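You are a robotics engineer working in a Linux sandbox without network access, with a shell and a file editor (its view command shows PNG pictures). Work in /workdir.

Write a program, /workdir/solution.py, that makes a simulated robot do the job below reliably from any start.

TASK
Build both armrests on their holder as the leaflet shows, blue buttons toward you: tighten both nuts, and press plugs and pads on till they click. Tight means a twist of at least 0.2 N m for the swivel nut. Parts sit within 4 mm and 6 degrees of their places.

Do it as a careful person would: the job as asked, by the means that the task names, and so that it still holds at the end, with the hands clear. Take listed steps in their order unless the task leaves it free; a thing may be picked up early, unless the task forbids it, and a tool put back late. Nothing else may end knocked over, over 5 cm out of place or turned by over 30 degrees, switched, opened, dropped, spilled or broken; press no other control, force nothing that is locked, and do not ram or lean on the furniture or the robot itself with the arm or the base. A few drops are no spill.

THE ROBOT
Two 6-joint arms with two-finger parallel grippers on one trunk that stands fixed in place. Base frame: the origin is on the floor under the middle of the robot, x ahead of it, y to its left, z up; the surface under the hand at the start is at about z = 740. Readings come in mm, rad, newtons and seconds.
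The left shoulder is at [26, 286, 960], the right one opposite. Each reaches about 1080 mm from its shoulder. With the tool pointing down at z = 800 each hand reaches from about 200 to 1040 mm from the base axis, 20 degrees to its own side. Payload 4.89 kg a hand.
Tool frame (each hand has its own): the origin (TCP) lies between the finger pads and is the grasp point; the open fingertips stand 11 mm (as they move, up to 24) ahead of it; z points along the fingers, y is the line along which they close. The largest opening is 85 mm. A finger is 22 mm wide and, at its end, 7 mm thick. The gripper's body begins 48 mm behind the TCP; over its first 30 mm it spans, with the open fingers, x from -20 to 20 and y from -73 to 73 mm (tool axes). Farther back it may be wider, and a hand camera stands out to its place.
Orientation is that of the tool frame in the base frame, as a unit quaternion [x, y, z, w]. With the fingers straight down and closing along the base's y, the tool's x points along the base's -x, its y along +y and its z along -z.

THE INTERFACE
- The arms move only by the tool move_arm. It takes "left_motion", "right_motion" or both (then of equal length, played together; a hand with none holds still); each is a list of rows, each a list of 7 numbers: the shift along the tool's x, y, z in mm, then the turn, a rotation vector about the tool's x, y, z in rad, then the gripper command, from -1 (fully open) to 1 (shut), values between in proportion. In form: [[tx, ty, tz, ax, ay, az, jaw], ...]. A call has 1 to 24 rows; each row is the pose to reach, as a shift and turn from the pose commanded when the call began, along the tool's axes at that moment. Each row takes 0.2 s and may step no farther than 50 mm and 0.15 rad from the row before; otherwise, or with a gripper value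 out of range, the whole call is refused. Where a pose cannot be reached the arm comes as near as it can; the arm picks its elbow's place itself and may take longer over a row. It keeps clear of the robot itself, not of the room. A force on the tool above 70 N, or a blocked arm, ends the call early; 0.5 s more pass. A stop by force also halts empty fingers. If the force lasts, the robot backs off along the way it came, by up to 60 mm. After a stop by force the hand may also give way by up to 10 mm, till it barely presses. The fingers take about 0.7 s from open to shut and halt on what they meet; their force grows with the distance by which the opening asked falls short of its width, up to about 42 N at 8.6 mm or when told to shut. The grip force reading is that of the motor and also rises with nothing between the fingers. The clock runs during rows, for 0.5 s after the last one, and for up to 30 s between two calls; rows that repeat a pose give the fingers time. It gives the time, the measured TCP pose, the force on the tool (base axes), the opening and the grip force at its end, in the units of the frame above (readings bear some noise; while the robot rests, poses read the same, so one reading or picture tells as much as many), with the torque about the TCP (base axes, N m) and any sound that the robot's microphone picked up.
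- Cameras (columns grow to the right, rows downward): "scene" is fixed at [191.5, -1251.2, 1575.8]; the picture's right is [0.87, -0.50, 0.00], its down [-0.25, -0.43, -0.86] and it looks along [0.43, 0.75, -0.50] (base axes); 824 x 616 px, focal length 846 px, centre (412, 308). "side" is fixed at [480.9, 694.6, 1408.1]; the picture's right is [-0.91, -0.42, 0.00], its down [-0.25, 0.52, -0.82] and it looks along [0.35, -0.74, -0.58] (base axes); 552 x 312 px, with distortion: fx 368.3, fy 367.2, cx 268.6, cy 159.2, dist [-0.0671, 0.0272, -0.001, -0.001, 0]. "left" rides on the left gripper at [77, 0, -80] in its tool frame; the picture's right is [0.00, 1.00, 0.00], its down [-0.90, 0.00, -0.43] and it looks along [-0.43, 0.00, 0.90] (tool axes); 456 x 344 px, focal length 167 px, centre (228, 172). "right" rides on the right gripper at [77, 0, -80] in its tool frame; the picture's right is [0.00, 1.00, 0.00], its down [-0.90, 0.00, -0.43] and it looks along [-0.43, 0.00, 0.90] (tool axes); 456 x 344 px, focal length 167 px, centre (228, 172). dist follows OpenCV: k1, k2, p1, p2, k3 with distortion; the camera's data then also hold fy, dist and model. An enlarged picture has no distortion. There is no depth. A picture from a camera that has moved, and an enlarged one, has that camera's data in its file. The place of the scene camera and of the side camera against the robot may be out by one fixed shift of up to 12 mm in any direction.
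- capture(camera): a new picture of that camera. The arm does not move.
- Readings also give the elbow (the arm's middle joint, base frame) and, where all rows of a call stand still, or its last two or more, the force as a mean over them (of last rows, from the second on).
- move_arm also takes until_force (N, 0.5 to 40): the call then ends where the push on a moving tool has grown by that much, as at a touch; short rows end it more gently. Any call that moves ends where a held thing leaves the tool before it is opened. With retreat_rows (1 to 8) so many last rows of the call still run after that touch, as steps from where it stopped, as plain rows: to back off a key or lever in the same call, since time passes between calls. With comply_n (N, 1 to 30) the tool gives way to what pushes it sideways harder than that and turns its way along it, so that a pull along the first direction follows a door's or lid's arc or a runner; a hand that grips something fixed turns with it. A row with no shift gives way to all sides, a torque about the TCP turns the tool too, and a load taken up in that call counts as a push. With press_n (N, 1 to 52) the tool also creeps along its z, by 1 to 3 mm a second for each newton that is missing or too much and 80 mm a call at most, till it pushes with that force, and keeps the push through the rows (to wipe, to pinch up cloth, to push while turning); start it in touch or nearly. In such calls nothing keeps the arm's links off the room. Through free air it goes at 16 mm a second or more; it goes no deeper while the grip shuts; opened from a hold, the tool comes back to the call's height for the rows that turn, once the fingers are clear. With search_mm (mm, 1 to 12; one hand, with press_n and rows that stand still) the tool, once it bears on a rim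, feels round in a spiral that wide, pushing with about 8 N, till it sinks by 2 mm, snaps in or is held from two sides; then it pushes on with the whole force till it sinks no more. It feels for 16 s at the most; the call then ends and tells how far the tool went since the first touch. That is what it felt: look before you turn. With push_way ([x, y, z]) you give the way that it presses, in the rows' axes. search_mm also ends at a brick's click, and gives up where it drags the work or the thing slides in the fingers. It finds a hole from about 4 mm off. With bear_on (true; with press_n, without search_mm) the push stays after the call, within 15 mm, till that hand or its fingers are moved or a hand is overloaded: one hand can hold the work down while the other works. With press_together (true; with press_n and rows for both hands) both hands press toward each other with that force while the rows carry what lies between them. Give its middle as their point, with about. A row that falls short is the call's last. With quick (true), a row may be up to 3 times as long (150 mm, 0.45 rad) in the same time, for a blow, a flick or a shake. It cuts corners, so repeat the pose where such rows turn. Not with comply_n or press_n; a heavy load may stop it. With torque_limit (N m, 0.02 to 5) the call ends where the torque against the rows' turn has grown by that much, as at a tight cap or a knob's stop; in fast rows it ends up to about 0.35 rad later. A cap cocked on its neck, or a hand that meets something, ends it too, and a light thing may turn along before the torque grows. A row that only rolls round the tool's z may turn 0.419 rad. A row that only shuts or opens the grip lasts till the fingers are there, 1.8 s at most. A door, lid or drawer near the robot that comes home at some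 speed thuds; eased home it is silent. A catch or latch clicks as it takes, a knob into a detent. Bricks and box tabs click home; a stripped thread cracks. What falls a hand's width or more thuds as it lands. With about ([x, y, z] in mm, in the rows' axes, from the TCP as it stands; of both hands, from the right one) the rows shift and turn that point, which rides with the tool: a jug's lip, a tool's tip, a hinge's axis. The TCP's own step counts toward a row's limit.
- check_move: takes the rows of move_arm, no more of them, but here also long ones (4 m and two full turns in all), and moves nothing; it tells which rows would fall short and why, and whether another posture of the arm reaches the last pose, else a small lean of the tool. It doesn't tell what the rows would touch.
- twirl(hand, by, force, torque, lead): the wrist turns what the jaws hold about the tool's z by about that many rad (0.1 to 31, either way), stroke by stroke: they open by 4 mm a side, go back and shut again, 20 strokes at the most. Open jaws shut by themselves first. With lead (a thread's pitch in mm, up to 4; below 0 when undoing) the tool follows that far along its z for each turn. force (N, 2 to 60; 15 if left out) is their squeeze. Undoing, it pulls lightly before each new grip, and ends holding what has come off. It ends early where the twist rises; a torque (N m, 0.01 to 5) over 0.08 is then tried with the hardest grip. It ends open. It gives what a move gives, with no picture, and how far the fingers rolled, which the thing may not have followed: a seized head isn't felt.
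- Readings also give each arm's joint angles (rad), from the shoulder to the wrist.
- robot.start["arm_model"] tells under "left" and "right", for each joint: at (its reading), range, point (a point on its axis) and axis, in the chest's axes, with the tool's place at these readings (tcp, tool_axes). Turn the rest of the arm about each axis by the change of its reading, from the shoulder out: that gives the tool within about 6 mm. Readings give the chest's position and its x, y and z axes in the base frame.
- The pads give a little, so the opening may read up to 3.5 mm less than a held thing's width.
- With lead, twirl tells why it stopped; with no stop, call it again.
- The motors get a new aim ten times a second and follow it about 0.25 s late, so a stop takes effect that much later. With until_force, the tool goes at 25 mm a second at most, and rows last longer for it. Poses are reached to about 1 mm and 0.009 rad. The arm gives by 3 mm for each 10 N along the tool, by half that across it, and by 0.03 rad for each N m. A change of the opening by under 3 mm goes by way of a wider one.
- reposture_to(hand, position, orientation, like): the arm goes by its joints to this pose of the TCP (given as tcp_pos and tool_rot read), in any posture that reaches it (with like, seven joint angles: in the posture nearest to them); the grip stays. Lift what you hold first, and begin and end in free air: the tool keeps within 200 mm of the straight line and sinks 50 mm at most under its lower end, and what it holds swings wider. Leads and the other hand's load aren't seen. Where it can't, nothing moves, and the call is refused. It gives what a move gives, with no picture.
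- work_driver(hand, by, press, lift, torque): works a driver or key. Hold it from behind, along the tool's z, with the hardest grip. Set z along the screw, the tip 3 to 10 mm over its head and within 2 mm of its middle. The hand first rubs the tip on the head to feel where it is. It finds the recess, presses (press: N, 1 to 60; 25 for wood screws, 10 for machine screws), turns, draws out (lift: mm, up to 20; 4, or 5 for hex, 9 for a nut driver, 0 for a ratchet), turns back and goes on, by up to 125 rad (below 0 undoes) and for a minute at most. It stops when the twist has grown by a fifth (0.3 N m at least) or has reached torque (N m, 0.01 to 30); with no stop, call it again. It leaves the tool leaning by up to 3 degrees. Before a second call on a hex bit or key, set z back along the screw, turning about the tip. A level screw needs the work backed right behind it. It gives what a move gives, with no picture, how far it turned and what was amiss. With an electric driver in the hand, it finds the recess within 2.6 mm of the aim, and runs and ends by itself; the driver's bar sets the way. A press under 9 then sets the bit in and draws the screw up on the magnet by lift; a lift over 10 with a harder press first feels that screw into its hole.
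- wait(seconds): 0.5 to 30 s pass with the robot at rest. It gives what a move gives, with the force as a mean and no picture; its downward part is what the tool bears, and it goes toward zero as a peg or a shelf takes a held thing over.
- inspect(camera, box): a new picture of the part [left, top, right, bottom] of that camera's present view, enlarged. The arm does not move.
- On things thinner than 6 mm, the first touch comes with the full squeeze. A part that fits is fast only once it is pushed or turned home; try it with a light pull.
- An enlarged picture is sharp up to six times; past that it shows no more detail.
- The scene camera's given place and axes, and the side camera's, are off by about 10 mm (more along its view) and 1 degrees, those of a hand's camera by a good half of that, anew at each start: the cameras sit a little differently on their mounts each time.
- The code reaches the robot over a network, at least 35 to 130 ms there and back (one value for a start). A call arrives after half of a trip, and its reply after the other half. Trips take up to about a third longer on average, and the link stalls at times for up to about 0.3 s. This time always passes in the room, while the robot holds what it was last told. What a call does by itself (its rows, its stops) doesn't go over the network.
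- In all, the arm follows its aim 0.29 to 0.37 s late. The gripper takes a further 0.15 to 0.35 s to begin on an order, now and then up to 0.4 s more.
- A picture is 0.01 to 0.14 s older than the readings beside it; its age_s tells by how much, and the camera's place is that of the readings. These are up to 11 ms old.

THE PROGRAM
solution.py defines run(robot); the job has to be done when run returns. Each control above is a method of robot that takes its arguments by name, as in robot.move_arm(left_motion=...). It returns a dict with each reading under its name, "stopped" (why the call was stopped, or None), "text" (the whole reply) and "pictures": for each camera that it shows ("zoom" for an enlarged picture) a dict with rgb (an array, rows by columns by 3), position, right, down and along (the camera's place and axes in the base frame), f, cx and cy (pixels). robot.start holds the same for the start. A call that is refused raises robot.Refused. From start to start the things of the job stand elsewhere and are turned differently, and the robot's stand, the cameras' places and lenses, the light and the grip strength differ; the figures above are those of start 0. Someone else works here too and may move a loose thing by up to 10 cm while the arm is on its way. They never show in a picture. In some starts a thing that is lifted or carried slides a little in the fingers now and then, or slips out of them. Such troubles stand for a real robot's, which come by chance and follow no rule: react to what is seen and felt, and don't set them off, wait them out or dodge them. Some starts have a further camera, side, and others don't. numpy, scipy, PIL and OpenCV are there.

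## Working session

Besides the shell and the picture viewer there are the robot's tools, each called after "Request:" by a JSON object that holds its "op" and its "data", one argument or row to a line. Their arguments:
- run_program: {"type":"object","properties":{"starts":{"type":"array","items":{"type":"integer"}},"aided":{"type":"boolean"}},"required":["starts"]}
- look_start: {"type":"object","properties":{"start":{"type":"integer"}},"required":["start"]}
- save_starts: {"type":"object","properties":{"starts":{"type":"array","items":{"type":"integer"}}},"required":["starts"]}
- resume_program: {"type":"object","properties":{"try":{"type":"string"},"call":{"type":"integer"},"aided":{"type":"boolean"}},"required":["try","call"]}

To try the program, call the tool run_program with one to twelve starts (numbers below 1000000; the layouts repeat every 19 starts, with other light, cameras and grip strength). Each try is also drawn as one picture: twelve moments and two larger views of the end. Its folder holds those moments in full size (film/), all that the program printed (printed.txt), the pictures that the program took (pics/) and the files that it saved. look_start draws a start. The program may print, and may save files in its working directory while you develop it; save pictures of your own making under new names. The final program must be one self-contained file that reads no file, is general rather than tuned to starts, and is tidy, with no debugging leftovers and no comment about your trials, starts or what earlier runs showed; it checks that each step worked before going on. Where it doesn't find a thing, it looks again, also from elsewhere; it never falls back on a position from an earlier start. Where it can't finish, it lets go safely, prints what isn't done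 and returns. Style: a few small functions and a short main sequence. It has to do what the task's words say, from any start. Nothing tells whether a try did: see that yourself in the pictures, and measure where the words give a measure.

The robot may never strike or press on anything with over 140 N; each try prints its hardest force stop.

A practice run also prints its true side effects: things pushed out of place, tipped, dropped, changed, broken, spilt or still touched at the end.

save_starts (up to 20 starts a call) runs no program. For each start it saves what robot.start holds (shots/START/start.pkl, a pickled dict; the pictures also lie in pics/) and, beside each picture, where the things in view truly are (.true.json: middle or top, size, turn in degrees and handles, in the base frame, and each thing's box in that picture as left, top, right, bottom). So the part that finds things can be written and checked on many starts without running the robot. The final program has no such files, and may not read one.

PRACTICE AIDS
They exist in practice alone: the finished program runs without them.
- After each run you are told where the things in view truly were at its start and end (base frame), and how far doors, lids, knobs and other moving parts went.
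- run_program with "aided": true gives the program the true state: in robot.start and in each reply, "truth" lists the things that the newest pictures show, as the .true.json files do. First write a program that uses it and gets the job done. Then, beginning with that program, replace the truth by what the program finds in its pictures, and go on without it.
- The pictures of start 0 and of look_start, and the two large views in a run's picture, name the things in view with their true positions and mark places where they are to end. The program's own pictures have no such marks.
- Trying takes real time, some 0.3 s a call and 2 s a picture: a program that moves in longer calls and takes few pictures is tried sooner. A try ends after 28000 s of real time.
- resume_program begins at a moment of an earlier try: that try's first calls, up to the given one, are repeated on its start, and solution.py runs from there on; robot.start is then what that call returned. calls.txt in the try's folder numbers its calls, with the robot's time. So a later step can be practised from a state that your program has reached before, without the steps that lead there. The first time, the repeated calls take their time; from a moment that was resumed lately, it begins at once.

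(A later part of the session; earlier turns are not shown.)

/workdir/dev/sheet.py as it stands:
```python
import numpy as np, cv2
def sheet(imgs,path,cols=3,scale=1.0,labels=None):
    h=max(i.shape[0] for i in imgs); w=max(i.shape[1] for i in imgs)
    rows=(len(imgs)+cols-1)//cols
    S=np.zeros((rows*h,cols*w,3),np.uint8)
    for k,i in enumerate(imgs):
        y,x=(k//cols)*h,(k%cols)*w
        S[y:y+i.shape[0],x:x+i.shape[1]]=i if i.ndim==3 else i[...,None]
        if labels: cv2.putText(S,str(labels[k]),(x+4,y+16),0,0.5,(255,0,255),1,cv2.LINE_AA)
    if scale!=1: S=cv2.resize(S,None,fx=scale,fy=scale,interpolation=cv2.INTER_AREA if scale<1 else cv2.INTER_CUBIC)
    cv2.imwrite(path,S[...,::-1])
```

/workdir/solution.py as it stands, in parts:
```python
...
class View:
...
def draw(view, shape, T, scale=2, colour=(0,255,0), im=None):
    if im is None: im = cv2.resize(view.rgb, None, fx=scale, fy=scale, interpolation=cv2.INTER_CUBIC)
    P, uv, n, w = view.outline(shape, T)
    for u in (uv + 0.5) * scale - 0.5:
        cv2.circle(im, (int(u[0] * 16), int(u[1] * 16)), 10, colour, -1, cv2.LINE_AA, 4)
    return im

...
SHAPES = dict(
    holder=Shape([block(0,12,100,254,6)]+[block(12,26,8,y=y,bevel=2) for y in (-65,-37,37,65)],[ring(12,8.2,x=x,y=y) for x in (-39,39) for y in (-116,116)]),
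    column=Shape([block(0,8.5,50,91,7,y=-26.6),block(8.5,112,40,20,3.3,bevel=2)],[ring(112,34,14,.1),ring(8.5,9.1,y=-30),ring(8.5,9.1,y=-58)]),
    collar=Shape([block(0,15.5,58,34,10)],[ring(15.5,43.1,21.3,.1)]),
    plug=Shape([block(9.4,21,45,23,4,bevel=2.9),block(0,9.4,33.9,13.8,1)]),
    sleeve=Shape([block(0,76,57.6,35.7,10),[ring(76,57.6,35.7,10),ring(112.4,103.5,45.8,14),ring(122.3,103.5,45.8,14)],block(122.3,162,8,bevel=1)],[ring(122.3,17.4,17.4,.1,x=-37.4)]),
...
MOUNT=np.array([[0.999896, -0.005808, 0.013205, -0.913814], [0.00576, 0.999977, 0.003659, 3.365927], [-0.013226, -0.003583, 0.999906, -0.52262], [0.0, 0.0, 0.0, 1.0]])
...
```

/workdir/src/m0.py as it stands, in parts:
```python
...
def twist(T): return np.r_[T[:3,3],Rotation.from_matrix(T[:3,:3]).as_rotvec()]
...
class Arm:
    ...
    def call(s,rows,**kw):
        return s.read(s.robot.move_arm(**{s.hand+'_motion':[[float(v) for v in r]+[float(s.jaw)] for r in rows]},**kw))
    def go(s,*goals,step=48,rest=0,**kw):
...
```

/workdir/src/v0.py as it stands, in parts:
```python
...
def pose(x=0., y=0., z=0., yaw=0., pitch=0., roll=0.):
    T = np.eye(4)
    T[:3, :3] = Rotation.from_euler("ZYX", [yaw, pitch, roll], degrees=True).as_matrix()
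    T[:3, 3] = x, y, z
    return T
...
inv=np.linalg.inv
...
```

Request:
{"op": "run_program", "data": {
  "starts": [0],
  "aided": true
}}

```text
start 0: the program ran to its end; ended at 84 s after 60 calls; force stops 0; side effects: none; picture: runs/007_start0/film.png
truly, at the start (base frame, mm): armrest column middle [1041.0, 284.0, 796.0], turned 158.0 degrees; guide collar middle [864.0, 235.0, 748.0], turned 62.0 degrees; armrest sleeve middle [854.0, 348.0, 821.0], turned 2.0 degrees; swivel latch middle [719.0, 41.0, 753.0], turned 51.0 degrees; swivel disc middle [661.0, -26.0, 744.0], turned 126.0 degrees; swivel plate middle [948.0, 107.0, 749.0], turned -91.0 degrees; brass spacer middle [710.0, 231.0, 744.0], turned -167.0 degrees; armrest column middle [1006.0, -614.0, 796.0], turned 54.0 degrees; guide collar middle [744.0, -409.0, 748.0], turned 68.0 degrees; armrest sleeve middle [856.0, -697.0, 821.0], turned 54.0 degrees; swivel latch middle [929.0, -498.0, 753.0], turned 110.0 degrees; swivel disc middle [839.0, -464.0, 744.0], turned -144.0 degrees; swivel plate middle [895.0, -370.0, 749.0], turned 103.0 degrees; brass spacer middle [682.0, -310.0, 744.0], turned 3.0 degrees; glide plug middle [630.0, 201.0, 750.0], turned -161.0 degrees; swivel nut middle [773.0, 281.0, 747.0], turned -164.0 degrees
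truly, at the end (base frame, mm): armrest column middle [1041.0, 284.0, 796.0], turned 158.0 degrees; guide collar middle [864.0, 235.0, 748.0], turned 62.0 degrees; armrest sleeve middle [854.0, 348.0, 821.0], turned 2.0 degrees; swivel latch middle [719.0, 41.0, 753.0], turned 51.0 degrees; swivel disc middle [661.0, -26.0, 744.0], turned 126.0 degrees; swivel plate middle [948.0, 107.0, 749.0], turned -91.0 degrees; brass spacer middle [710.0, 231.0, 744.0], turned -167.0 degrees; armrest column middle [970.0, -575.0, 796.0], turned 41.0 degrees; guide collar middle [801.0, -255.0, 760.0], turned 93.0 degrees; armrest sleeve middle [856.0, -697.0, 821.0], turned 54.0 degrees; swivel latch middle [929.0, -498.0, 753.0], turned 110.0 degrees; swivel disc middle [839.0, -464.0, 744.0], turned -144.0 degrees; swivel plate middle [895.0, -370.0, 749.0], turned 103.0 degrees; brass spacer middle [682.0, -310.0, 744.0], turned 3.0 degrees; glide plug middle [630.0, 201.0, 750.0], turned -161.0 degrees; swivel nut middle [773.0, 281.0, 747.0], turned -164.0 degrees
23.1 41.7  ["right joints allow a turn about the tool's z of: [3.142, -2.793]"]
67.7 lift at [ 707.5 -128.9  823.4] F [ 0.5  0.3 -0.8] w 23.1 42.1  ["right joints allow a turn about the tool's z of: [3.142, -2.793]"]
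  fit plug held [ 0.  -0.9 -0.9 -0.5  0.6  1.2] 0.46 [ 708.3 -128.   790.    23.2    0.5    1.2]
ik (np.float64(141.18924611468844), np.float64(2.5377622078007147))
70.7 over err [-0.3  0.9 -1.6  0.2  0.  -0.1] F [ 0.8  0.6 -0.2] w 23.1 41.7  ["right joints allow a turn about the tool's z of: [2.967, -2.967]"]
71.6 over err [ 0.  -0.7  0.2  0.2  0.  -0.1] F [0.1 0.8 0.2] w 23.1 41.9  ["right joints allow a turn about the tool's z of: [2.967, -2.967]"]
72.4 over err [ 0.7  0.1  0.6 -0.4  0.  -0.1] F [-0.6  0.6 -0.1] w 23.1 42.0  ["right joints allow a turn about the tool's z of: [2.967, -2.967]"]
73.3 over err [-0.8  0.6 -0.   0.2 -0.2  0.5] F [ 0.2  0.2 -0.5] w 23.1 42.4  ["right joints allow a turn about the tool's z of: [2.967, -2.967]"]
74.4 in err [-0.2 -0.8 -2.6  0.2  0.  -0.1] F [-0.6  0.3 -0.2] w 23.1 42.0  ["right joints allow a turn about the tool's z of: [2.967, -2.967]"]
75.3 in err [-0.1 -0.7 -3.7 -0.4  0.  -0.1] F [-0.8  0.1 -0.5] w 23.1 42.0  ["right joints allow a turn about the tool's z of: [2.967, -2.967]"]
76.3 in err [-0.3  0.8 -6.   0.2  0.  -0.1] F [ 0.2 -0.4 -0.6] w 23.1 42.4  ["right joints allow a turn about the tool's z of: [2.967, -2.967]"]
77.4 in err [ 0.4  0.3 -8.   0.2  0.  -0.1] F [0.  0.2 0.2] w 23.1 41.8  ["right joints allow a turn about the tool's z of: [2.967, -2.967]"]
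78.5 in err [ -0.1  -0.8 -10.2  -0.4   0.   -0.1] F [ 0.4 -1.1  0.3] w 22.6 41.6  ["right joints allow a turn about the tool's z of: [2.967, -2.967]"]
79.4 in err [  0.4   0.1 -12.1   0.2   0.   -0.1] F [ 0.8 -1.5 -0.5] w 22.6 41.0  ["right joints allow a turn about the tool's z of: [2.967, -2.967]"]
80.2 in err [ -0.2  -0.7 -13.4   0.2   0.   -0.1] F [-0.7 -0.6 -0.1] w 22.6 41.9  ["right joints allow a turn about the tool's z of: [2.967, -2.967]"]
81.3 in err [  0.3   0.1 -16.4  -0.4  -0.2   0.5] F [ 0.8 -0.7  0.6] w 22.6 41.3  ["right joints allow a turn about the tool's z of: [2.967, -2.967]"]
82.8 open at [ 798.2 -254.6  881. ] F [0.7 1.  0. ] w 38.5 0.0  ["right joints allow a turn about the tool's z of: [2.967, -2.967]"]
84.3 left at [ 798.4 -253.6  939.7] F [ 0.5  0.9 -0.4] w 38.5 0.0  ["right joints allow a turn about the tool's z of: [2.967, -2.967]"]
  fit plug  [ 1.3  0.4 -0.4 -0.1] 0.09 [ 801.4 -254.9  853.9   -0.1    0.     0. ]
```

```bash
cd /workdir; sed -e 's/\["right joints allow.*\]"\]//' runs/007_start0/printed.txt | cut -c1-220; cat > dev/showpics.py <<'EOF'
import sys,pickle; sys.path.insert(0,'/workdir/dev'); d=sys.argv[1]; sys.path.insert(0,d)
from sheet import sheet
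from solution import *
P=pickle.load(open(d+'/pics.pkl','rb')); ims=[]
for p in P:
    v=View(p,MOUNT); ims.append(draw(v,SHAPES[p['name']],p['T'],1) if 'name' in p and len(sys.argv)<3 else p['rgb'])
sheet(ims,'/workdir/pics/a.png',3,labels=[p.get('name','')+' '+p.get('tag','') for p in P])
EOF
python dev/showpics.py runs/007_start0
```

```text
5.0 x at [ 559.2 -449.5  778.4] F [0.2 0.6 0.1] w 0.2 23.6  
7.1 touch at [ 560.4 -450.2  764. ] F [-0.1 -0.1  1.2] w 0.2 23.6 stopped in row 8 (right hand): the force on the tool changed by as much as was asked; the commanded pose now lies on the row's line, as far along as the t
12.2 touch at [ 560.9 -450.2  762. ] F [-0.3  0.2  0.4] w 44.8 0.0 stopped in row 11 (right hand): the force on the tool changed by as much as was asked; the commanded pose now lies on the row's line, as far along as the
column ik (np.float64(14.19785499993884), np.float64(-161.2861593040938)) (np.float64(22.10906661502213), np.float64(-161.2861593040938))
20.2 hover err [ 0.6  0.2  0.3  0.   0.  -0. ] F [-0.2  0.2 -0.2] w 84.7 0.1  
  fit column  [-0.8 -0.7  0.   0.7] 0.49 [1020.8 -591.7  739.7  -35.3    0.     0. ]
22.1 near err [-0.9  0.4 -1.3  0.1  0.2 -0. ] F [0.1 0.  0.7] w 40.3 0.0  
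23.0 at err [ 0.1 -0.1  0.4  0.1  0.2 -0. ] F [-0.1  0.4  0.7] w 40.3 0.1  
24.5 grip err [-0.   0.   0.1  0.1 -0.2  0.5] F [-0.4 -1.2 -0.4] w 20.1 42.0  
25.9 lift at [1014.4 -586.   890.1] F [ 0.   0.1 -3.1] w 20.1 41.8  
  fit column held [-0.1 -0.9  0.6  0.2 -0.1 -0.3] 0.53 [1021.  -590.5  789.7  -35.1   -0.     0.3]
ik (np.float64(50.6813827566117), np.float64(2.1233959398459215))
28.8 over err [ 134.6 -227.9  105.7  100.6    0.1   -0.4] F [ 0.8 -1.6 -2.2] w 0.0 29.7 stopped in row 11 (right hand): the held thing left the tool; the commanded pose is now the measured one ["right joints allow a turn
32.2 over err [-1.3 -0.6  0.8  0.3 -0.3  0.2] F [-0.1 -0.8  0.2] w 0.0 29.9  
33.1 over err [ 0.6  0.8  0.2 -0.2  0.  -0.3] F [ 0.3  0.5 -0.4] w 0.0 28.9  
34.0 over err [ 0.4 -0.1 -0.   0.3 -0.3  0.1] F [-0.3  0.1 -0.6] w 0.0 29.9  
35.8 in err [ 0.3 -0.2 -2.  -0.3 -0.2  0.1] F [-0.6  0.  -0.8] w 0.0 29.2  
37.3 open at [ 808.5 -255.8  850.1] F [-0.5  0.1  0.9] w 36.0 0.1  
38.8 left at [ 808.2 -255.6  911.6] F [-0.4 -0.1  0.1] w 36.0 0.0  
  fit column  [ 2.5  0.9 -0.8 -2.3] 0.09 [ 797.6 -256.2  750.9  177.7    0.     0. ]
collar ik (np.float64(234.08763712415566), np.float64(11.625144085821528)) (np.float64(244.1462090360767), np.float64(11.625144085821528))
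42.0 hover err [-0.1  0.8 -1.9  0.1 -0.1  0.1] F [-0.1  0.5 -0.4] w 85.2 0.1  
  fit collar  [0.6 0.5 0.  0.4] 0.4 [ 744.8 -408.7  739.7  -21.6    0.     0. ]
43.3 near err [ 0.9  0.8  0.6 -0.3 -0.1  0.1] F [-0.7  0.6  0.1] w 54.3 0.0  
44.1 at err [-0.5 -1.   0.7  0.2 -0.1  0.1] F [ 0.  -0.2  1.2] w 54.3 0.1  
45.6 grip err [-0.6 -1.2  0.2  0.2  0.  -0.1] F [ 0.4 -0.2  0.2] w 34.4 41.3  
47.1 lift at [ 744.9 -410.2  816.8] F [-0.4  1.  -0.1] w 34.4 42.1  
  fit collar held [ 1.2 -0.9 -0.7 -1.   0.1  0.1] 0.42 [ 746.1 -410.6  789.1  -22.6    0.1   -0.1]
ik (np.float64(143.238862989253), np.float64(1.2082086468531772))
49.9 over err [ 1.  -1.3 -1.9 -0.1  0.1  0.2] F [-0.4  0.6  0.4] w 34.4 42.0  
50.9 over err [-0.   0.6 -0.8  0.2 -0.1 -0.1] F [ 0.2 -1.1 -0.8] w 34.4 41.8  
51.8 over err [-1.3 -0.   0.2 -0.2  0.3  0.1] F [ 1.  -0.6  0. ] w 34.4 41.4  
52.7 over err [-0.6 -0.7  1.   0.2 -0.1 -0.1] F [0.6 0.6 0.7] w 34.4 42.2  
56.0 in err [ -0.4   0.7 -61.2  -0.2  -0.1  -0.1] F [-0.4  0.4  0.4] w 34.4 42.2  
57.2 open at [ 798.3 -254.8  830.1] F [0.2 1.1 0.3] w 49.9 0.1  
58.7 left at [ 799.9 -255.6  922.2] F [-0.7  0.3 -0.3] w 49.9 0.0  
  fit collar  [ 0.8  0.9 -8.7  3.3] 0.37 [ 800.9 -254.4  751.5    3.3    0.     0. ]
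plug ik (np.float64(206.14744025052062), np.float64(-10.679604229690128)) (np.float64(216.5361827777274), np.float64(-10.679604229690128))
62.0 hover err [-0.6  1.2 -1.2  0.2  0.   0.2] F [-0.3  0.3 -0.3] w 84.4 0.1  
  fit plug  [ 0.2  0.1  0.  -0.4] 0.41 [ 708.4 -128.6  739.7   23.6    0.     0. ]
63.9 near err [ 0.8  0.1  0.2  0.2 -0.2 -0.2] F [0.3 0.2 0.1] w 43.5 0.1  
64.7 at err [-0.3 -1.7 -0.7 -0.3  0.4  0.2] F [-0.3 -0.9 -0.3] w 43.5 0.0  
66.2 grip err [-0.3 -1.8 -0.6 -0.3  0.2  0.1] F [-0.1 -0.3  0.7] w 23.1 41.7  
67.7 lift at [ 707.5 -128.9  823.4] F [ 0.5  0.3 -0.8] w 23.1 42.1  
  fit plug held [ 0.  -0.9 -0.9 -0.5  0.6  1.2] 0.46 [ 708.3 -128.   790.    23.2    0.5    1.2]
ik (np.float64(141.18924611468844), np.float64(2.5377622078007147))
70.7 over err [-0.3  0.9 -1.6  0.2  0.  -0.1] F [ 0.8  0.6 -0.2] w 23.1 41.7  
71.6 over err [ 0.  -0.7  0.2  0.2  0.  -0.1] F [0.1 0.8 0.2] w 23.1 41.9  
72.4 over err [ 0.7  0.1  0.6 -0.4  0.  -0.1] F [-0.6  0.6 -0.1] w 23.1 42.0  
73.3 over err [-0.8  0.6 -0.   0.2 -0.2  0.5] F [ 0.2  0.2 -0.5] w 23.1 42.4  
74.4 in err [-0.2 -0.8 -2.6  0.2  0.  -0.1] F [-0.6  0.3 -0.2] w 23.1 42.0  
75.3 in err [-0.1 -0.7 -3.7 -0.4  0.  -0.1] F [-0.8  0.1 -0.5] w 23.1 42.0  
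76.3 in err [-0.3  0.8 -6.   0.2  0.  -0.1] F [ 0.2 -0.4 -0.6] w 23.1 42.4  
77.4 in err [ 0.4  0.3 -8.   0.2  0.  -0.1] F [0.  0.2 0.2] w 23.1 41.8  
78.5 in err [ -0.1  -0.8 -10.2  -0.4   0.   -0.1] F [ 0.4 -1.1  0.3] w 22.6 41.6  
79.4 in err [  0.4   0.1 -12.1   0.2   0.   -0.1] F [ 0.8 -1.5 -0.5] w 22.6 41.0  
80.2 in err [ -0.2  -0.7 -13.4   0.2   0.   -0.1] F [-0.7 -0.6 -0.1] w 22.6 41.9  
81.3 in err [  0.3   0.1 -16.4  -0.4  -0.2   0.5] F [ 0.8 -0.7  0.6] w 22.6 41.3  
82.8 open at [ 798.2 -254.6  881. ] F [0.7 1.  0. ] w 38.5 0.0  
84.3 left at [ 798.4 -253.6  939.7] F [ 0.5  0.9 -0.4] w 38.5 0.0  
  fit plug  [ 1.3  0.4 -0.4 -0.1] 0.09 [ 801.4 -254.9  853.9   -0.1    0.     0. ]
```

View /workdir/pics/a.png

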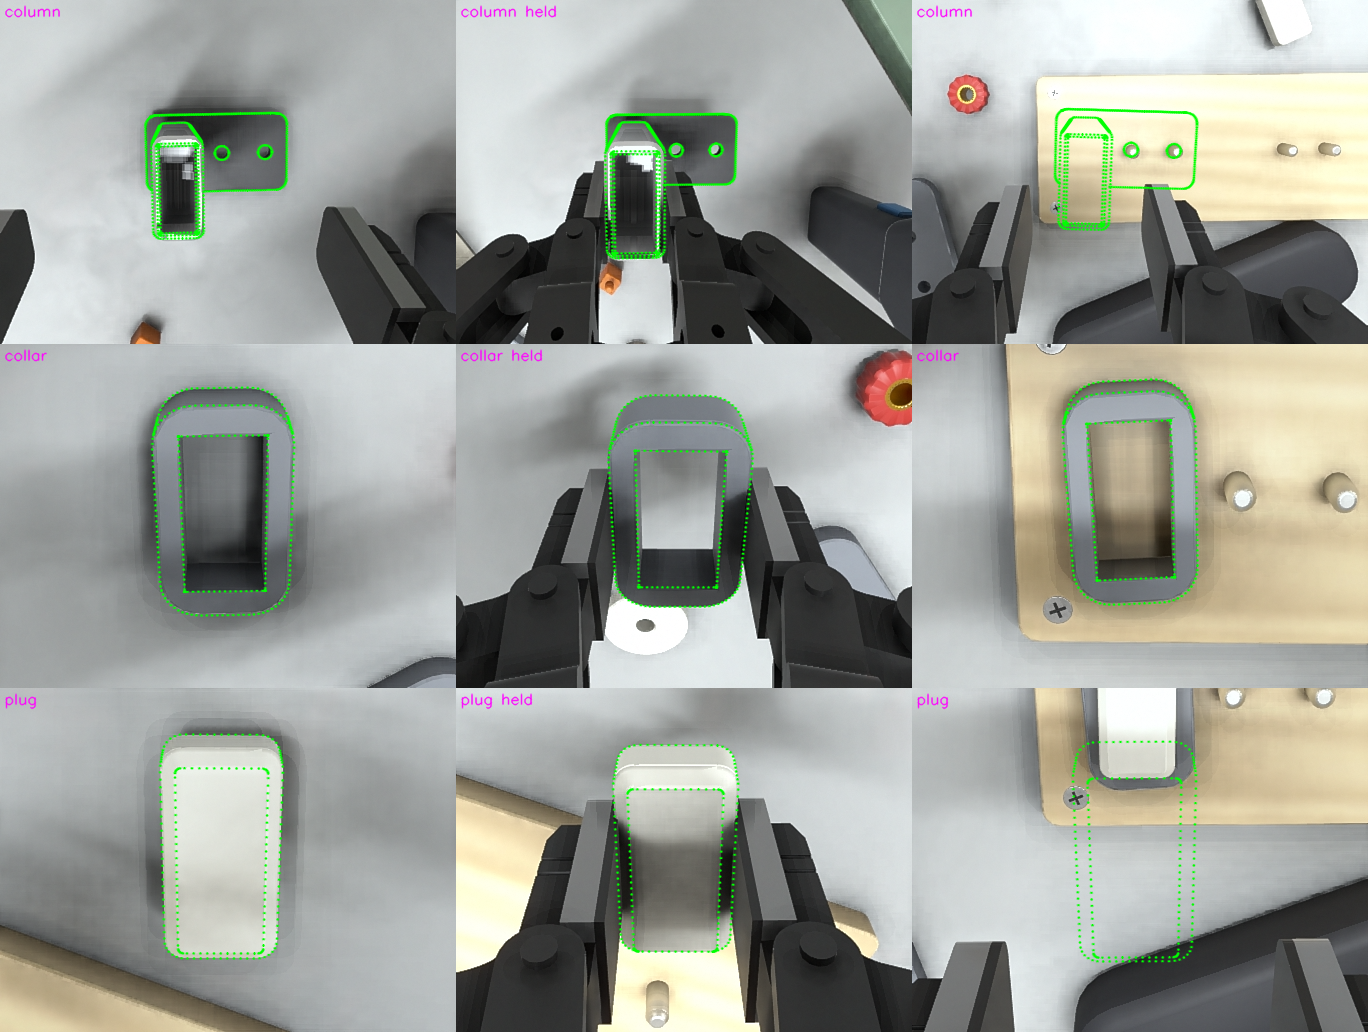

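View /workdir/runs/007_start0/film.png

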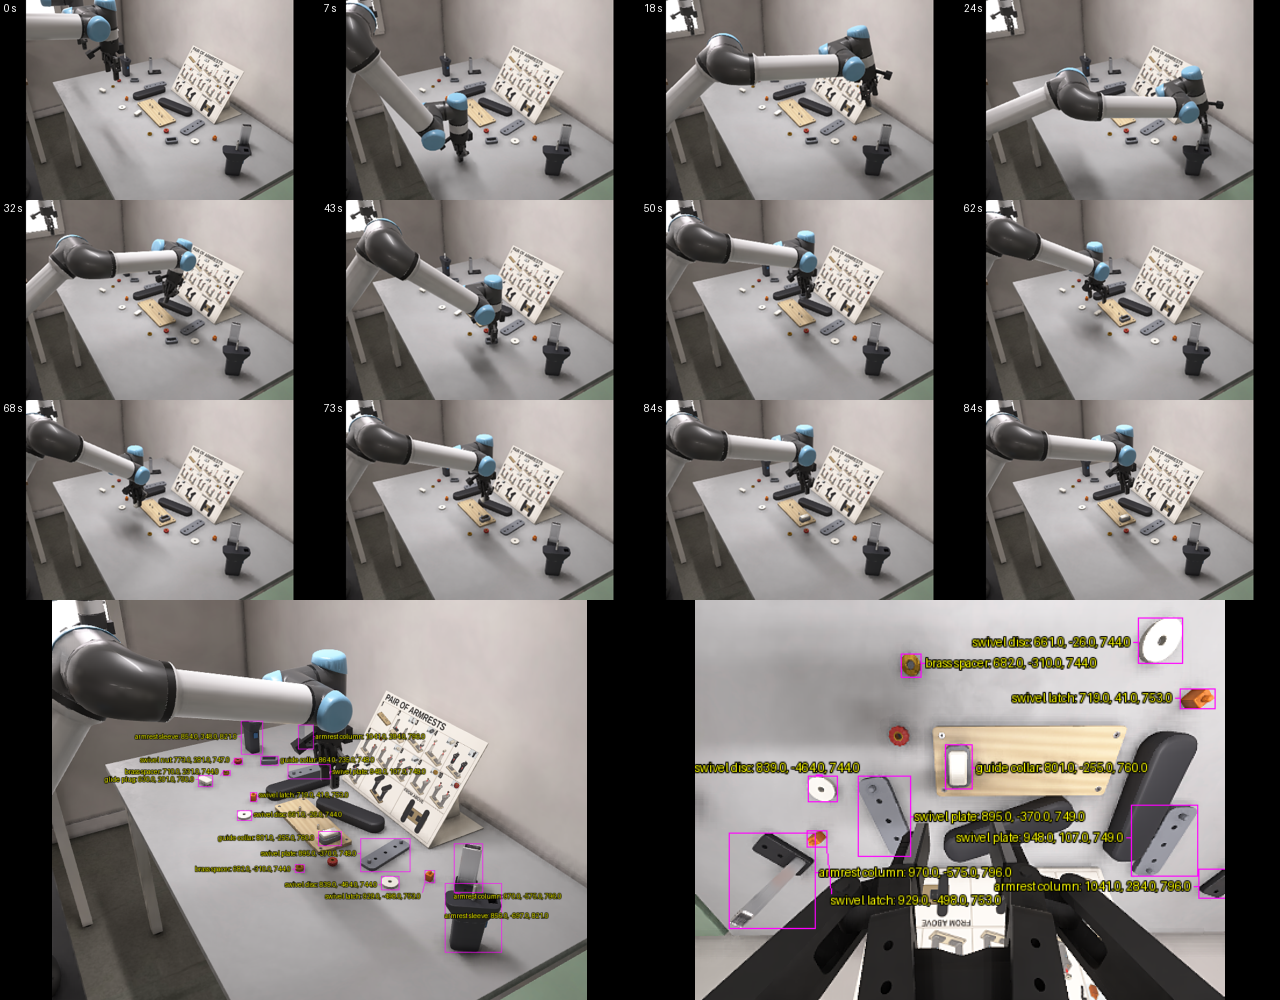

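```bash
cd /workdir; head -24 runs/007_start0/calls.txt | cut -c1-400; ls runs/007_start0 runs/007_start0/film
```

```text
1 2.3 s move_arm
2 5.0 s move_arm
3 7.1 s move_arm
4 8.0 s move_arm
5 9.5 s move_arm
6 12.2 s move_arm
7 13.3 s move_arm
8 18.0 s move_arm
9 20.2 s move_arm
10 20.3 s inspect
11 22.1 s move_arm
12 23.0 s move_arm
13 24.5 s move_arm
14 25.9 s move_arm
15 26.0 s inspect
16 28.8 s move_arm
17 32.2 s move_arm
18 33.1 s move_arm
19 34.0 s move_arm
20 35.8 s move_arm
21 37.3 s move_arm
22 38.8 s move_arm
23 38.9 s inspect
24 42.0 s move_arm
runs/007_start0:
calls.txt
film
film.png
pics
pics.pkl
printed.txt
solution.py

runs/007_start0/film:
00_0s.png
01_7s.png
02_18s.png
03_24s.png
04_32s.png
05_43s.png
06_50s.png
07_62s.png
08_68s.png
09_73s.png
10_84s.png
11_84s.png
```

```bash
cd /workdir/src && cat > t2.py <<'EOF'
def main(robot):
    a=Arm(robot,'right')
    a.go(pose(800,-255,900,0,180),rest=3)
    np.set_printoptions(precision=2)
    T0=a.T
    for ax,st in ((0,.3),(1,.3),(2,.3),(5,.002),(4,.002)):
        c=0; out=[]
        for s in [1]*7+[-1]*7:
            v=np.zeros(6); v[ax]=s*st; c+=s*st
            a.call([v]); e=twist(inv(T0)@a.T); e[3:]*=1000
            print(ax,round(c,3),e,a.r['right_joint angles'])
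    for ax in (0,1):
        for st in (4,-4,4.4,-4.4,4.8,-4.8,5.2,-5.2,5.6,-5.6):
            v=np.zeros(6); v[ax]=st
            a.call([v]); e=twist(inv(T0)@a.T); e[3:]*=1000
            print(ax,st,e)
    print(a.r['text'])
EOF
cat v0.py m0.py t2.py > ../solution.py
```

```text
(no output)
```

Request:
{"op": "run_program", "data": {
  "starts": [0],
  "aided": true
}}

```text
start 0: the program ran to its end; ended at 82 s after 91 calls; force stops 0; side effects: none; picture: runs/008_start0/film.png
truly, at the start (base frame, mm): armrest column middle [1041.0, 284.0, 796.0], turned 158.0 degrees; guide collar middle [864.0, 235.0, 748.0], turned 62.0 degrees; armrest sleeve middle [854.0, 348.0, 821.0], turned 2.0 degrees; swivel latch middle [719.0, 41.0, 753.0], turned 51.0 degrees; swivel disc middle [661.0, -26.0, 744.0], turned 126.0 degrees; swivel plate middle [948.0, 107.0, 749.0], turned -91.0 degrees; brass spacer middle [710.0, 231.0, 744.0], turned -167.0 degrees; armrest column middle [1006.0, -614.0, 796.0], turned 54.0 degrees; guide collar middle [744.0, -409.0, 748.0], turned 68.0 degrees; armrest sleeve middle [856.0, -697.0, 821.0], turned 54.0 degrees; swivel latch middle [929.0, -498.0, 753.0], turned 110.0 degrees; swivel disc middle [839.0, -464.0, 744.0], turned -144.0 degrees; swivel plate middle [895.0, -370.0, 749.0], turned 103.0 degrees; brass spacer middle [682.0, -310.0, 744.0], turned 3.0 degrees; glide plug middle [630.0, 201.0, 750.0], turned -161.0 degrees; swivel nut middle [773.0, 281.0, 747.0], turned -164.0 degrees
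truly, at the end (base frame, mm): armrest column middle [1041.0, 284.0, 796.0], turned 158.0 degrees; guide collar middle [864.0, 235.0, 748.0], turned 62.0 degrees; armrest sleeve middle [854.0, 348.0, 821.0], turned 2.0 degrees; swivel latch middle [719.0, 41.0, 753.0], turned 51.0 degrees; swivel disc middle [661.0, -26.0, 744.0], turned 126.0 degrees; swivel plate middle [948.0, 107.0, 749.0], turned -91.0 degrees; brass spacer middle [710.0, 231.0, 744.0], turned -167.0 degrees; armrest column middle [1006.0, -614.0, 796.0], turned 54.0 degrees; guide collar middle [744.0, -409.0, 748.0], turned 68.0 degrees; armrest sleeve middle [856.0, -697.0, 821.0], turned 54.0 degrees; swivel latch middle [929.0, -498.0, 753.0], turned 110.0 degrees; swivel disc middle [839.0, -464.0, 744.0], turned -144.0 degrees; swivel plate middle [895.0, -370.0, 749.0], turned 103.0 degrees; brass spacer middle [682.0, -310.0, 744.0], turned 3.0 degrees; glide plug middle [630.0, 201.0, 750.0], turned -161.0 degrees; swivel nut middle [773.0, 281.0, 747.0], turned -164.0 degrees
 ] [0.04, 0.721, 0.0, 1.206, 1.918, 1.566, 0.042]
4 0.01 [-1.4   0.4   1.2  -5.99  8.01  0.  ] [0.04, 0.721, 0.0, 1.206, 1.92, 1.566, 0.042]
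4 0.012 [-0.6   0.9   1.    4.01 12.    0.  ] [0.044, 0.723, 0.0, 1.203, 1.913, 1.574, 0.045]
4 0.014 [-0.6   1.1   1.1   4.01 12.    0.  ] [0.044, 0.723, 0.0, 1.203, 1.913, 1.573, 0.045]
4 0.012 [-1.4   0.5   1.3   4.01 12.    0.  ] [0.044, 0.724, 0.0, 1.199, 1.911, 1.573, 0.044]
4 0.01 [-1.3   0.5   1.2   4.01 12.    0.  ] [0.044, 0.724, 0.0, 1.199, 1.911, 1.573, 0.044]
4 0.008 [-1.3   0.5   1.3   4.01 12.    0.  ] [0.044, 0.724, 0.0, 1.199, 1.911, 1.573, 0.044]
4 0.006 [-1.3   0.5   1.3   4.01 12.    0.  ] [0.044, 0.724, 0.0, 1.199, 1.911, 1.573, 0.044]
4 0.004 [-1.2  0.5  1.2  0.   0.   0. ] [0.042, 0.717, 0.0, 1.215, 1.932, 1.571, 0.044]
4 0.002 [-1.2  0.5  1.2  0.   0.   0. ] [0.042, 0.717, 0.0, 1.215, 1.93, 1.571, 0.044]
4 0.0 [-1.2  0.5  1.3  0.   0.   0. ] [0.042, 0.717, 0.0, 1.215, 1.93, 1.571, 0.044]
0 4 [1.7 1.1 0.1 0.  0.  0. ]
0 -4 [-1.9  1.3  0.9  0.   0.   0. ]
0 4.4 [1.9 0.6 0.4 0.  0.  0. ]
0 -4.4 [-2.4  0.9  0.9  0.   0.   0. ]
0 4.8 [2.2 0.9 1.  0.  0.  0. ]
0 -4.8 [-1.6  0.2  1.3  0.   0.   0. ]
0 5.2 [2.6  0.19 1.2  0.   0.   0.  ]
0 -5.2 [-2.3  1.   1.4  0.   0.  -2. ]
0 5.6 [ 2.8  -0.01  1.7   0.    0.    0.  ]
0 -5.6 [-1.4 -0.2  1.9  0.   0.   0. ]
1 4 [-2.09  4.5   1.7   0.    0.    0.  ]
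1 -4 [-2.2  0.5  1.8  0.   0.   0. ]
1 4.4 [-1.89  4.1   1.8   0.    0.    0.  ]
1 -4.4 [-1.8  0.6  1.9  0.   0.   0. ]
1 4.8 [-2.09  4.1   1.7   0.    0.    0.  ]
1 -4.8 [-1.4  0.   1.2  0.   0.   0. ]
1 5.2 [-1.39  5.5   1.2   0.    0.    0.  ]
1 -5.2 [-1.9  0.7  1.1  0.   0.   0. ]
1 5.6 [-1.39  5.5   1.1   0.    0.    0.  ]
1 -5.6 [-0.6  1.   1.2  0.   0.   0. ]
t: 81.7
left_tcp_pos: [536.7, 161.8, 1072.1]
left_tool_rot: [0.0, 1.0, 0.0, 0.0]
left_ft_force: [0.9, -0.6, 0.5]
left_ft_torque: [-0.03, 0.05, 0.03]
left_grip_width: 85.5
left_finger_force: 0.1
left_joint angles: [0.246, 0.093, 0.0, 1.655, 1.747, 1.571, 0.246]
left_elbow: [96.0, 406.3, 1378.4]
right_tcp_pos: [799.1, -253.9, 900.0]
right_tool_rot: [0.001, 1.0, 0.0, 0.0]
right_ft_force: [-0.5, 0.1, 0.5]
right_ft_torque: [0.03, 0.02, 0.01]
right_grip_width: 85.0
right_finger_force: 0.1
right_joint angles: [0.044, 0.717, 0.0, 1.215, 1.932, 1.571, 0.044]
right_elbow: [341.7, -399.3, 1279.2]
right joints allow a turn about the tool's z of: [2.967, -2.967]
chest position: [0.1, 0.2, 959.9]
chest axes: [[1.0, 0.0, 0.0], [0.0, 1.0, 0.0], [0.0, 0.0, 1.0]]
```

```bash
cd /workdir; cut -c1-200 runs/008_start0/printed.txt
```

```text
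0 0.3 [ 0.   0.  -0.1  0.   0.   0. ] [0.042, 0.712, 0.0, 1.218, 1.93, 1.571, 0.044]
0 0.6 [-0.2  0.9  1.2  0.   0.   0. ] [0.044, 0.716, 0.0, 1.216, 1.932, 1.571, 0.044]
0 0.9 [ 0.2 -0.1  0.8  0.   0.  -2. ] [0.042, 0.714, 0.0, 1.22, 1.934, 1.571, 0.044]
0 1.2 [0.8 0.5 0.6 0.  0.  0. ] [0.042, 0.712, 0.0, 1.223, 1.934, 1.571, 0.044]
0 1.5 [0.9 0.5 0.7 0.  0.  0. ] [0.042, 0.712, 0.0, 1.223, 1.934, 1.571, 0.044]
0 1.8 [0.9 0.5 0.7 0.  0.  0. ] [0.042, 0.712, 0.0, 1.223, 1.934, 1.571, 0.044]
0 2.1 [0.9 0.5 0.7 0.  0.  0. ] [0.042, 0.712, 0.0, 1.223, 1.934, 1.571, 0.044]
0 1.8 [0.9 0.5 0.7 0.  0.  0. ] [0.042, 0.712, 0.0, 1.223, 1.934, 1.571, 0.044]
0 1.5 [0.9 0.5 0.7 0.  0.  0. ] [0.042, 0.712, 0.0, 1.223, 1.934, 1.571, 0.044]
0 1.2 [-0.  -0.1  0.8  0.   0.   0. ] [0.042, 0.714, 0.0, 1.22, 1.932, 1.571, 0.044]
0 0.9 [-0.4  0.6  0.7  0.   0.  -2. ] [0.044, 0.716, 0.0, 1.216, 1.932, 1.571, 0.044]
0 0.6 [-0.4  0.6  0.6  0.   0.   0. ] [0.044, 0.716, 0.0, 1.216, 1.932, 1.571, 0.044]
0 0.3 [-1.2  0.3  0.9  0.   0.  -2. ] [0.042, 0.717, 0.0, 1.213, 1.93, 1.571, 0.044]
0 -0.0 [-1.8  1.2  2.1  0.   0.   0. ] [0.044, 0.719, 0.0, 1.211, 1.932, 1.571, 0.044]
1 0.3 [-1.8  1.2  2.   0.   0.  -2. ] [0.044, 0.719, 0.0, 1.213, 1.932, 1.571, 0.044]
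1 0.6 [-1.8  1.2  2.   0.   0.  -2. ] [0.044, 0.719, 0.0, 1.213, 1.932, 1.571, 0.044]
1 0.9 [-1.8  1.2  2.   0.   0.   0. ] [0.044, 0.719, 0.0, 1.213, 1.932, 1.571, 0.044]
1 1.2 [-2.3  2.   1.9  0.   0.  -2. ] [0.045, 0.721, 0.0, 1.21, 1.93, 1.571, 0.045]
1 1.5 [-1.29  2.6   1.    0.    0.   -2.  ] [0.045, 0.717, 0.0, 1.211, 1.93, 1.571, 0.045]
1 1.8 [-1.39  2.6   1.1   0.    0.   -2.  ] [0.045, 0.719, 0.0, 1.211, 1.93, 1.571, 0.045]
1 2.1 [-1.39  2.6   1.1   0.    0.   -2.  ] [0.045, 0.719, 0.0, 1.211, 1.93, 1.571, 0.045]
1 1.8 [-1.39  2.6   1.1   0.    0.   -2.  ] [0.045, 0.719, 0.0, 1.211, 1.93, 1.571, 0.045]
1 1.5 [-1.7  1.4  1.   0.   0.   0. ] [0.044, 0.719, 0.0, 1.211, 1.93, 1.571, 0.045]
1 1.2 [-1.7  1.3  1.1  0.   0.   0. ] [0.044, 0.719, 0.0, 1.211, 1.93, 1.571, 0.044]
1 0.9 [-1.8  1.3  1.   0.   0.   0. ] [0.044, 0.719, 0.0, 1.211, 1.93, 1.571, 0.044]
1 0.6 [-1.8  1.3  1.   0.   0.   0. ] [0.044, 0.719, 0.0, 1.211, 1.93, 1.571, 0.044]
1 0.3 [-1.3  0.5  1.   0.   0.   0. ] [0.042, 0.717, 0.0, 1.215, 1.93, 1.571, 0.044]
1 -0.0 [-1.3  0.5  1.   0.   0.  -2. ] [0.042, 0.717, 0.0, 1.215, 1.93, 1.571, 0.044]
2 0.3 [-1.3  0.5  1.   0.   0.   0. ] [0.042, 0.717, 0.0, 1.215, 1.93, 1.571, 0.044]
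2 0.6 [-1.1  0.5  2.1  0.   0.   0. ] [0.042, 0.717, 0.0, 1.215, 1.934, 1.571, 0.044]
2 0.9 [-1.2  0.5  2.   0.   0.   0. ] [0.042, 0.717, 0.0, 1.215, 1.934, 1.571, 0.044]
2 1.2 [-1.1  0.5  2.   0.   0.   0. ] [0.042, 0.717, 0.0, 1.215, 1.934, 1.571, 0.044]
2 1.5 [-1.2  0.5  2.   0.   0.   0. ] [0.042, 0.717, 0.0, 1.215, 1.934, 1.571, 0.044]
2 1.8 [-2.   0.   3.2  0.   0.   0. ] [0.042, 0.721, 0.0, 1.213, 1.934, 1.571, 0.042]
2 2.1 [-2.   0.   3.1  0.   0.  -2. ] [0.042, 0.721, 0.0, 1.213, 1.934, 1.571, 0.042]
2 1.8 [-2.   0.   3.1  0.   0.   0. ] [0.042, 0.721, 0.0, 1.213, 1.934, 1.571, 0.042]
2 1.5 [-1.   0.7  1.8  0.   0.   0. ] [0.042, 0.717, 0.0, 1.215, 1.934, 1.571, 0.044]
2 1.2 [-1.1  0.6  2.   0.   0.   0. ] [0.042, 0.717, 0.0, 1.215, 1.932, 1.571, 0.044]
2 0.9 [-1.1  0.6  2.   0.   0.   0. ] [0.042, 0.717, 0.0, 1.215, 1.932, 1.571, 0.044]
2 0.6 [-1.8  1.2  0.9  0.   0.  -2. ] [0.044, 0.719, 0.0, 1.211, 1.929, 1.571, 0.044]
2 0.3 [-1.4  0.5  1.2  0.   0.   0. ] [0.042, 0.717, 0.0, 1.215, 1.93, 1.571, 0.044]
2 -0.0 [-1.4  0.5  1.2  0.   0.   0. ] [0.042, 0.717, 0.0, 1.213, 1.93, 1.571, 0.044]
5 0.002 [-1.4  0.5  1.2  0.   0.   0. ] [0.042, 0.717, 0.0, 1.213, 1.93, 1.571, 0.044]
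5 0.004 [-1.4  0.5  1.2  0.   0.   0. ] [0.042, 0.717, 0.0, 1.213, 1.93, 1.571, 0.044]
5 0.006 [-1.4  0.5  1.2  0.   0.   0. ] [0.042, 0.717, 0.0, 1.213, 1.93, 1.571, 0.044]
5 0.008 [-1.4  0.5  1.2  0.   0.   0. ] [0.042, 0.717, 0.0, 1.213, 1.93, 1.571, 0.044]
5 0.01 [-1.4  0.5  1.2  0.   0.   6. ] [0.042, 0.717, 0.0, 1.213, 1.93, 1.571, 0.052]
5 0.012 [-1.4  0.5  1.2  0.   0.   6. ] [0.042, 0.717, 0.0, 1.213, 1.93, 1.571, 0.052]
5 0.014 [-1.4  0.5  1.2  0.   0.   6. ] [0.042, 0.717, 0.0, 1.213, 1.93, 1.571, 0.052]
5 0.012 [-1.4  0.5  1.2  0.   0.   6. ] [0.042, 0.717, 0.0, 1.213, 1.93, 1.571, 0.052]
5 0.01 [-1.4  0.5  1.2  0.   0.   6. ] [0.042, 0.717, 0.0, 1.213, 1.93, 1.571, 0.052]
5 0.008 [-1.4  0.5  1.2  0.   0.   6. ] [0.042, 0.717, 0.0, 1.213, 1.93, 1.571, 0.052]
5 0.006 [-1.4  0.5  1.2  0.   0.   6. ] [0.042, 0.717, 0.0, 1.213, 1.93, 1.571, 0.052]
5 0.004 [-1.5  1.4  1.2  0.   0.  -2. ] [0.044, 0.719, 0.0, 1.211, 1.93, 1.571, 0.044]
5 0.002 [-1.5  1.4  1.1  0.   0.   0. ] [0.044, 0.719, 0.0, 1.211, 1.93, 1.571, 0.044]
5 0.0 [-1.5  1.4  1.1  0.   0.  -2. ] [0.044, 0.719, 0.0, 1.211, 1.93, 1.571, 0.044]
4 0.002 [-1.3  0.4  1.1  0.   0.   0. ] [0.042, 0.717, 0.0, 1.215, 1.932, 1.571, 0.044]
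4 0.004 [-1.3  0.4  1.2  0.   0.   0. ] [0.042, 0.717, 0.0, 1.215, 1.93, 1.571, 0.044]
4 0.006 [-1.3  0.4  1.2  0.   0.  -2. ] [0.042, 0.717, 0.0, 1.215, 1.93, 1.571, 0.044]
4 0.008 [-1.3   0.4   1.2  -5.99  8.01  0.  ] [0.04, 0.721, 0.0, 1.206, 1.918, 1.566, 0.042]
4 0.01 [-1.4   0.4   1.2  -5.99  8.01  0.  ] [0.04, 0.721, 0.0, 1.206, 1.92, 1.566, 0.042]
4 0.012 [-0.6   0.9   1.    4.01 12.    0.  ] [0.044, 0.723, 0.0, 1.203, 1.913, 1.574, 0.045]
4 0.014 [-0.6   1.1   1.1   4.01 12.    0.  ] [0.044, 0.723, 0.0, 1.203, 1.913, 1.573, 0.045]
4 0.012 [-1.4   0.5   1.3   4.01 12.    0.  ] [0.044, 0.724, 0.0, 1.199, 1.911, 1.573, 0.044]
4 0.01 [-1.3   0.5   1.2   4.01 12.    0.  ] [0.044, 0.724, 0.0, 1.199, 1.911, 1.573, 0.044]
4 0.008 [-1.3   0.5   1.3   4.01 12.    0.  ] [0.044, 0.724, 0.0, 1.199, 1.911, 1.573, 0.044]
4 0.006 [-1.3   0.5   1.3   4.01 12.    0.  ] [0.044, 0.724, 0.0, 1.199, 1.911, 1.573, 0.044]
4 0.004 [-1.2  0.5  1.2  0.   0.   0. ] [0.042, 0.717, 0.0, 1.215, 1.932, 1.571, 0.044]
4 0.002 [-1.2  0.5  1.2  0.   0.   0. ] [0.042, 0.717, 0.0, 1.215, 1.93, 1.571, 0.044]
4 0.0 [-1.2  0.5  1.3  0.   0.   0. ] [0.042, 0.717, 0.0, 1.215, 1.93, 1.571, 0.044]
0 4 [1.7 1.1 0.1 0.  0.  0. ]
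0 -4 [-1.9  1.3  0.9  0.   0.   0. ]
0 4.4 [1.9 0.6 0.4 0.  0.  0. ]
0 -4.4 [-2.4  0.9  0.9  0.   0.   0. ]
0 4.8 [2.2 0.9 1.  0.  0.  0. ]
0 -4.8 [-1.6  0.2  1.3  0.   0.   0. ]
0 5.2 [2.6  0.19 1.2  0.   0.   0.  ]
0 -5.2 [-2.3  1.   1.4  0.   0.  -2. ]
0 5.6 [ 2.8  -0.01  1.7   0.    0.    0.  ]
0 -5.6 [-1.4 -0.2  1.9  0.   0.   0. ]
1 4 [-2.09  4.5   1.7   0.    0.    0.  ]
1 -4 [-2.2  0.5  1.8  0.   0.   0. ]
1 4.4 [-1.89  4.1   1.8   0.    0.    0.  ]
1 -4.4 [-1.8  0.6  1.9  0.   0.   0. ]
1 4.8 [-2.09  4.1   1.7   0.    0.    0.  ]
1 -4.8 [-1.4  0.   1.2  0.   0.   0. ]
1 5.2 [-1.39  5.5   1.2   0.    0.    0.  ]
1 -5.2 [-1.9  0.7  1.1  0.   0.   0. ]
1 5.6 [-1.39  5.5   1.1   0.    0.    0.  ]
1 -5.6 [-0.6  1.   1.2  0.   0.   0. ]
t: 81.7
left_tcp_pos: [536.7, 161.8, 1072.1]
left_tool_rot: [0.0, 1.0, 0.0, 0.0]
left_ft_force: [0.9, -0.6, 0.5]
left_ft_torque: [-0.03, 0.05, 0.03]
left_grip_width: 85.5
left_finger_force: 0.1
left_joint angles: [0.246, 0.093, 0.0, 1.655, 1.747, 1.571, 0.246]
left_elbow: [96.0, 406.3, 1378.4]
right_tcp_pos: [799.1, -253.9, 900.0]
right_tool_rot: [0.001, 1.0, 0.0, 0.0]
right_ft_force: [-0.5, 0.1, 0.5]
right_ft_torque: [0.03, 0.02, 0.01]
right_grip_width: 85.0
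right_finger_force: 0.1
right_joint angles: [0.044, 0.717, 0.0, 1.215, 1.932, 1.571, 0.044]
right_elbow: [341.7, -399.3, 1279.2]
right joints allow a turn about the tool's z of: [2.967, -2.967]
chest position: [0.1, 0.2, 959.9]
chest axes: [[1.0, 0.0, 0.0], [0.0, 1.0, 0.0], [0.0, 0.0, 1.0]]
```

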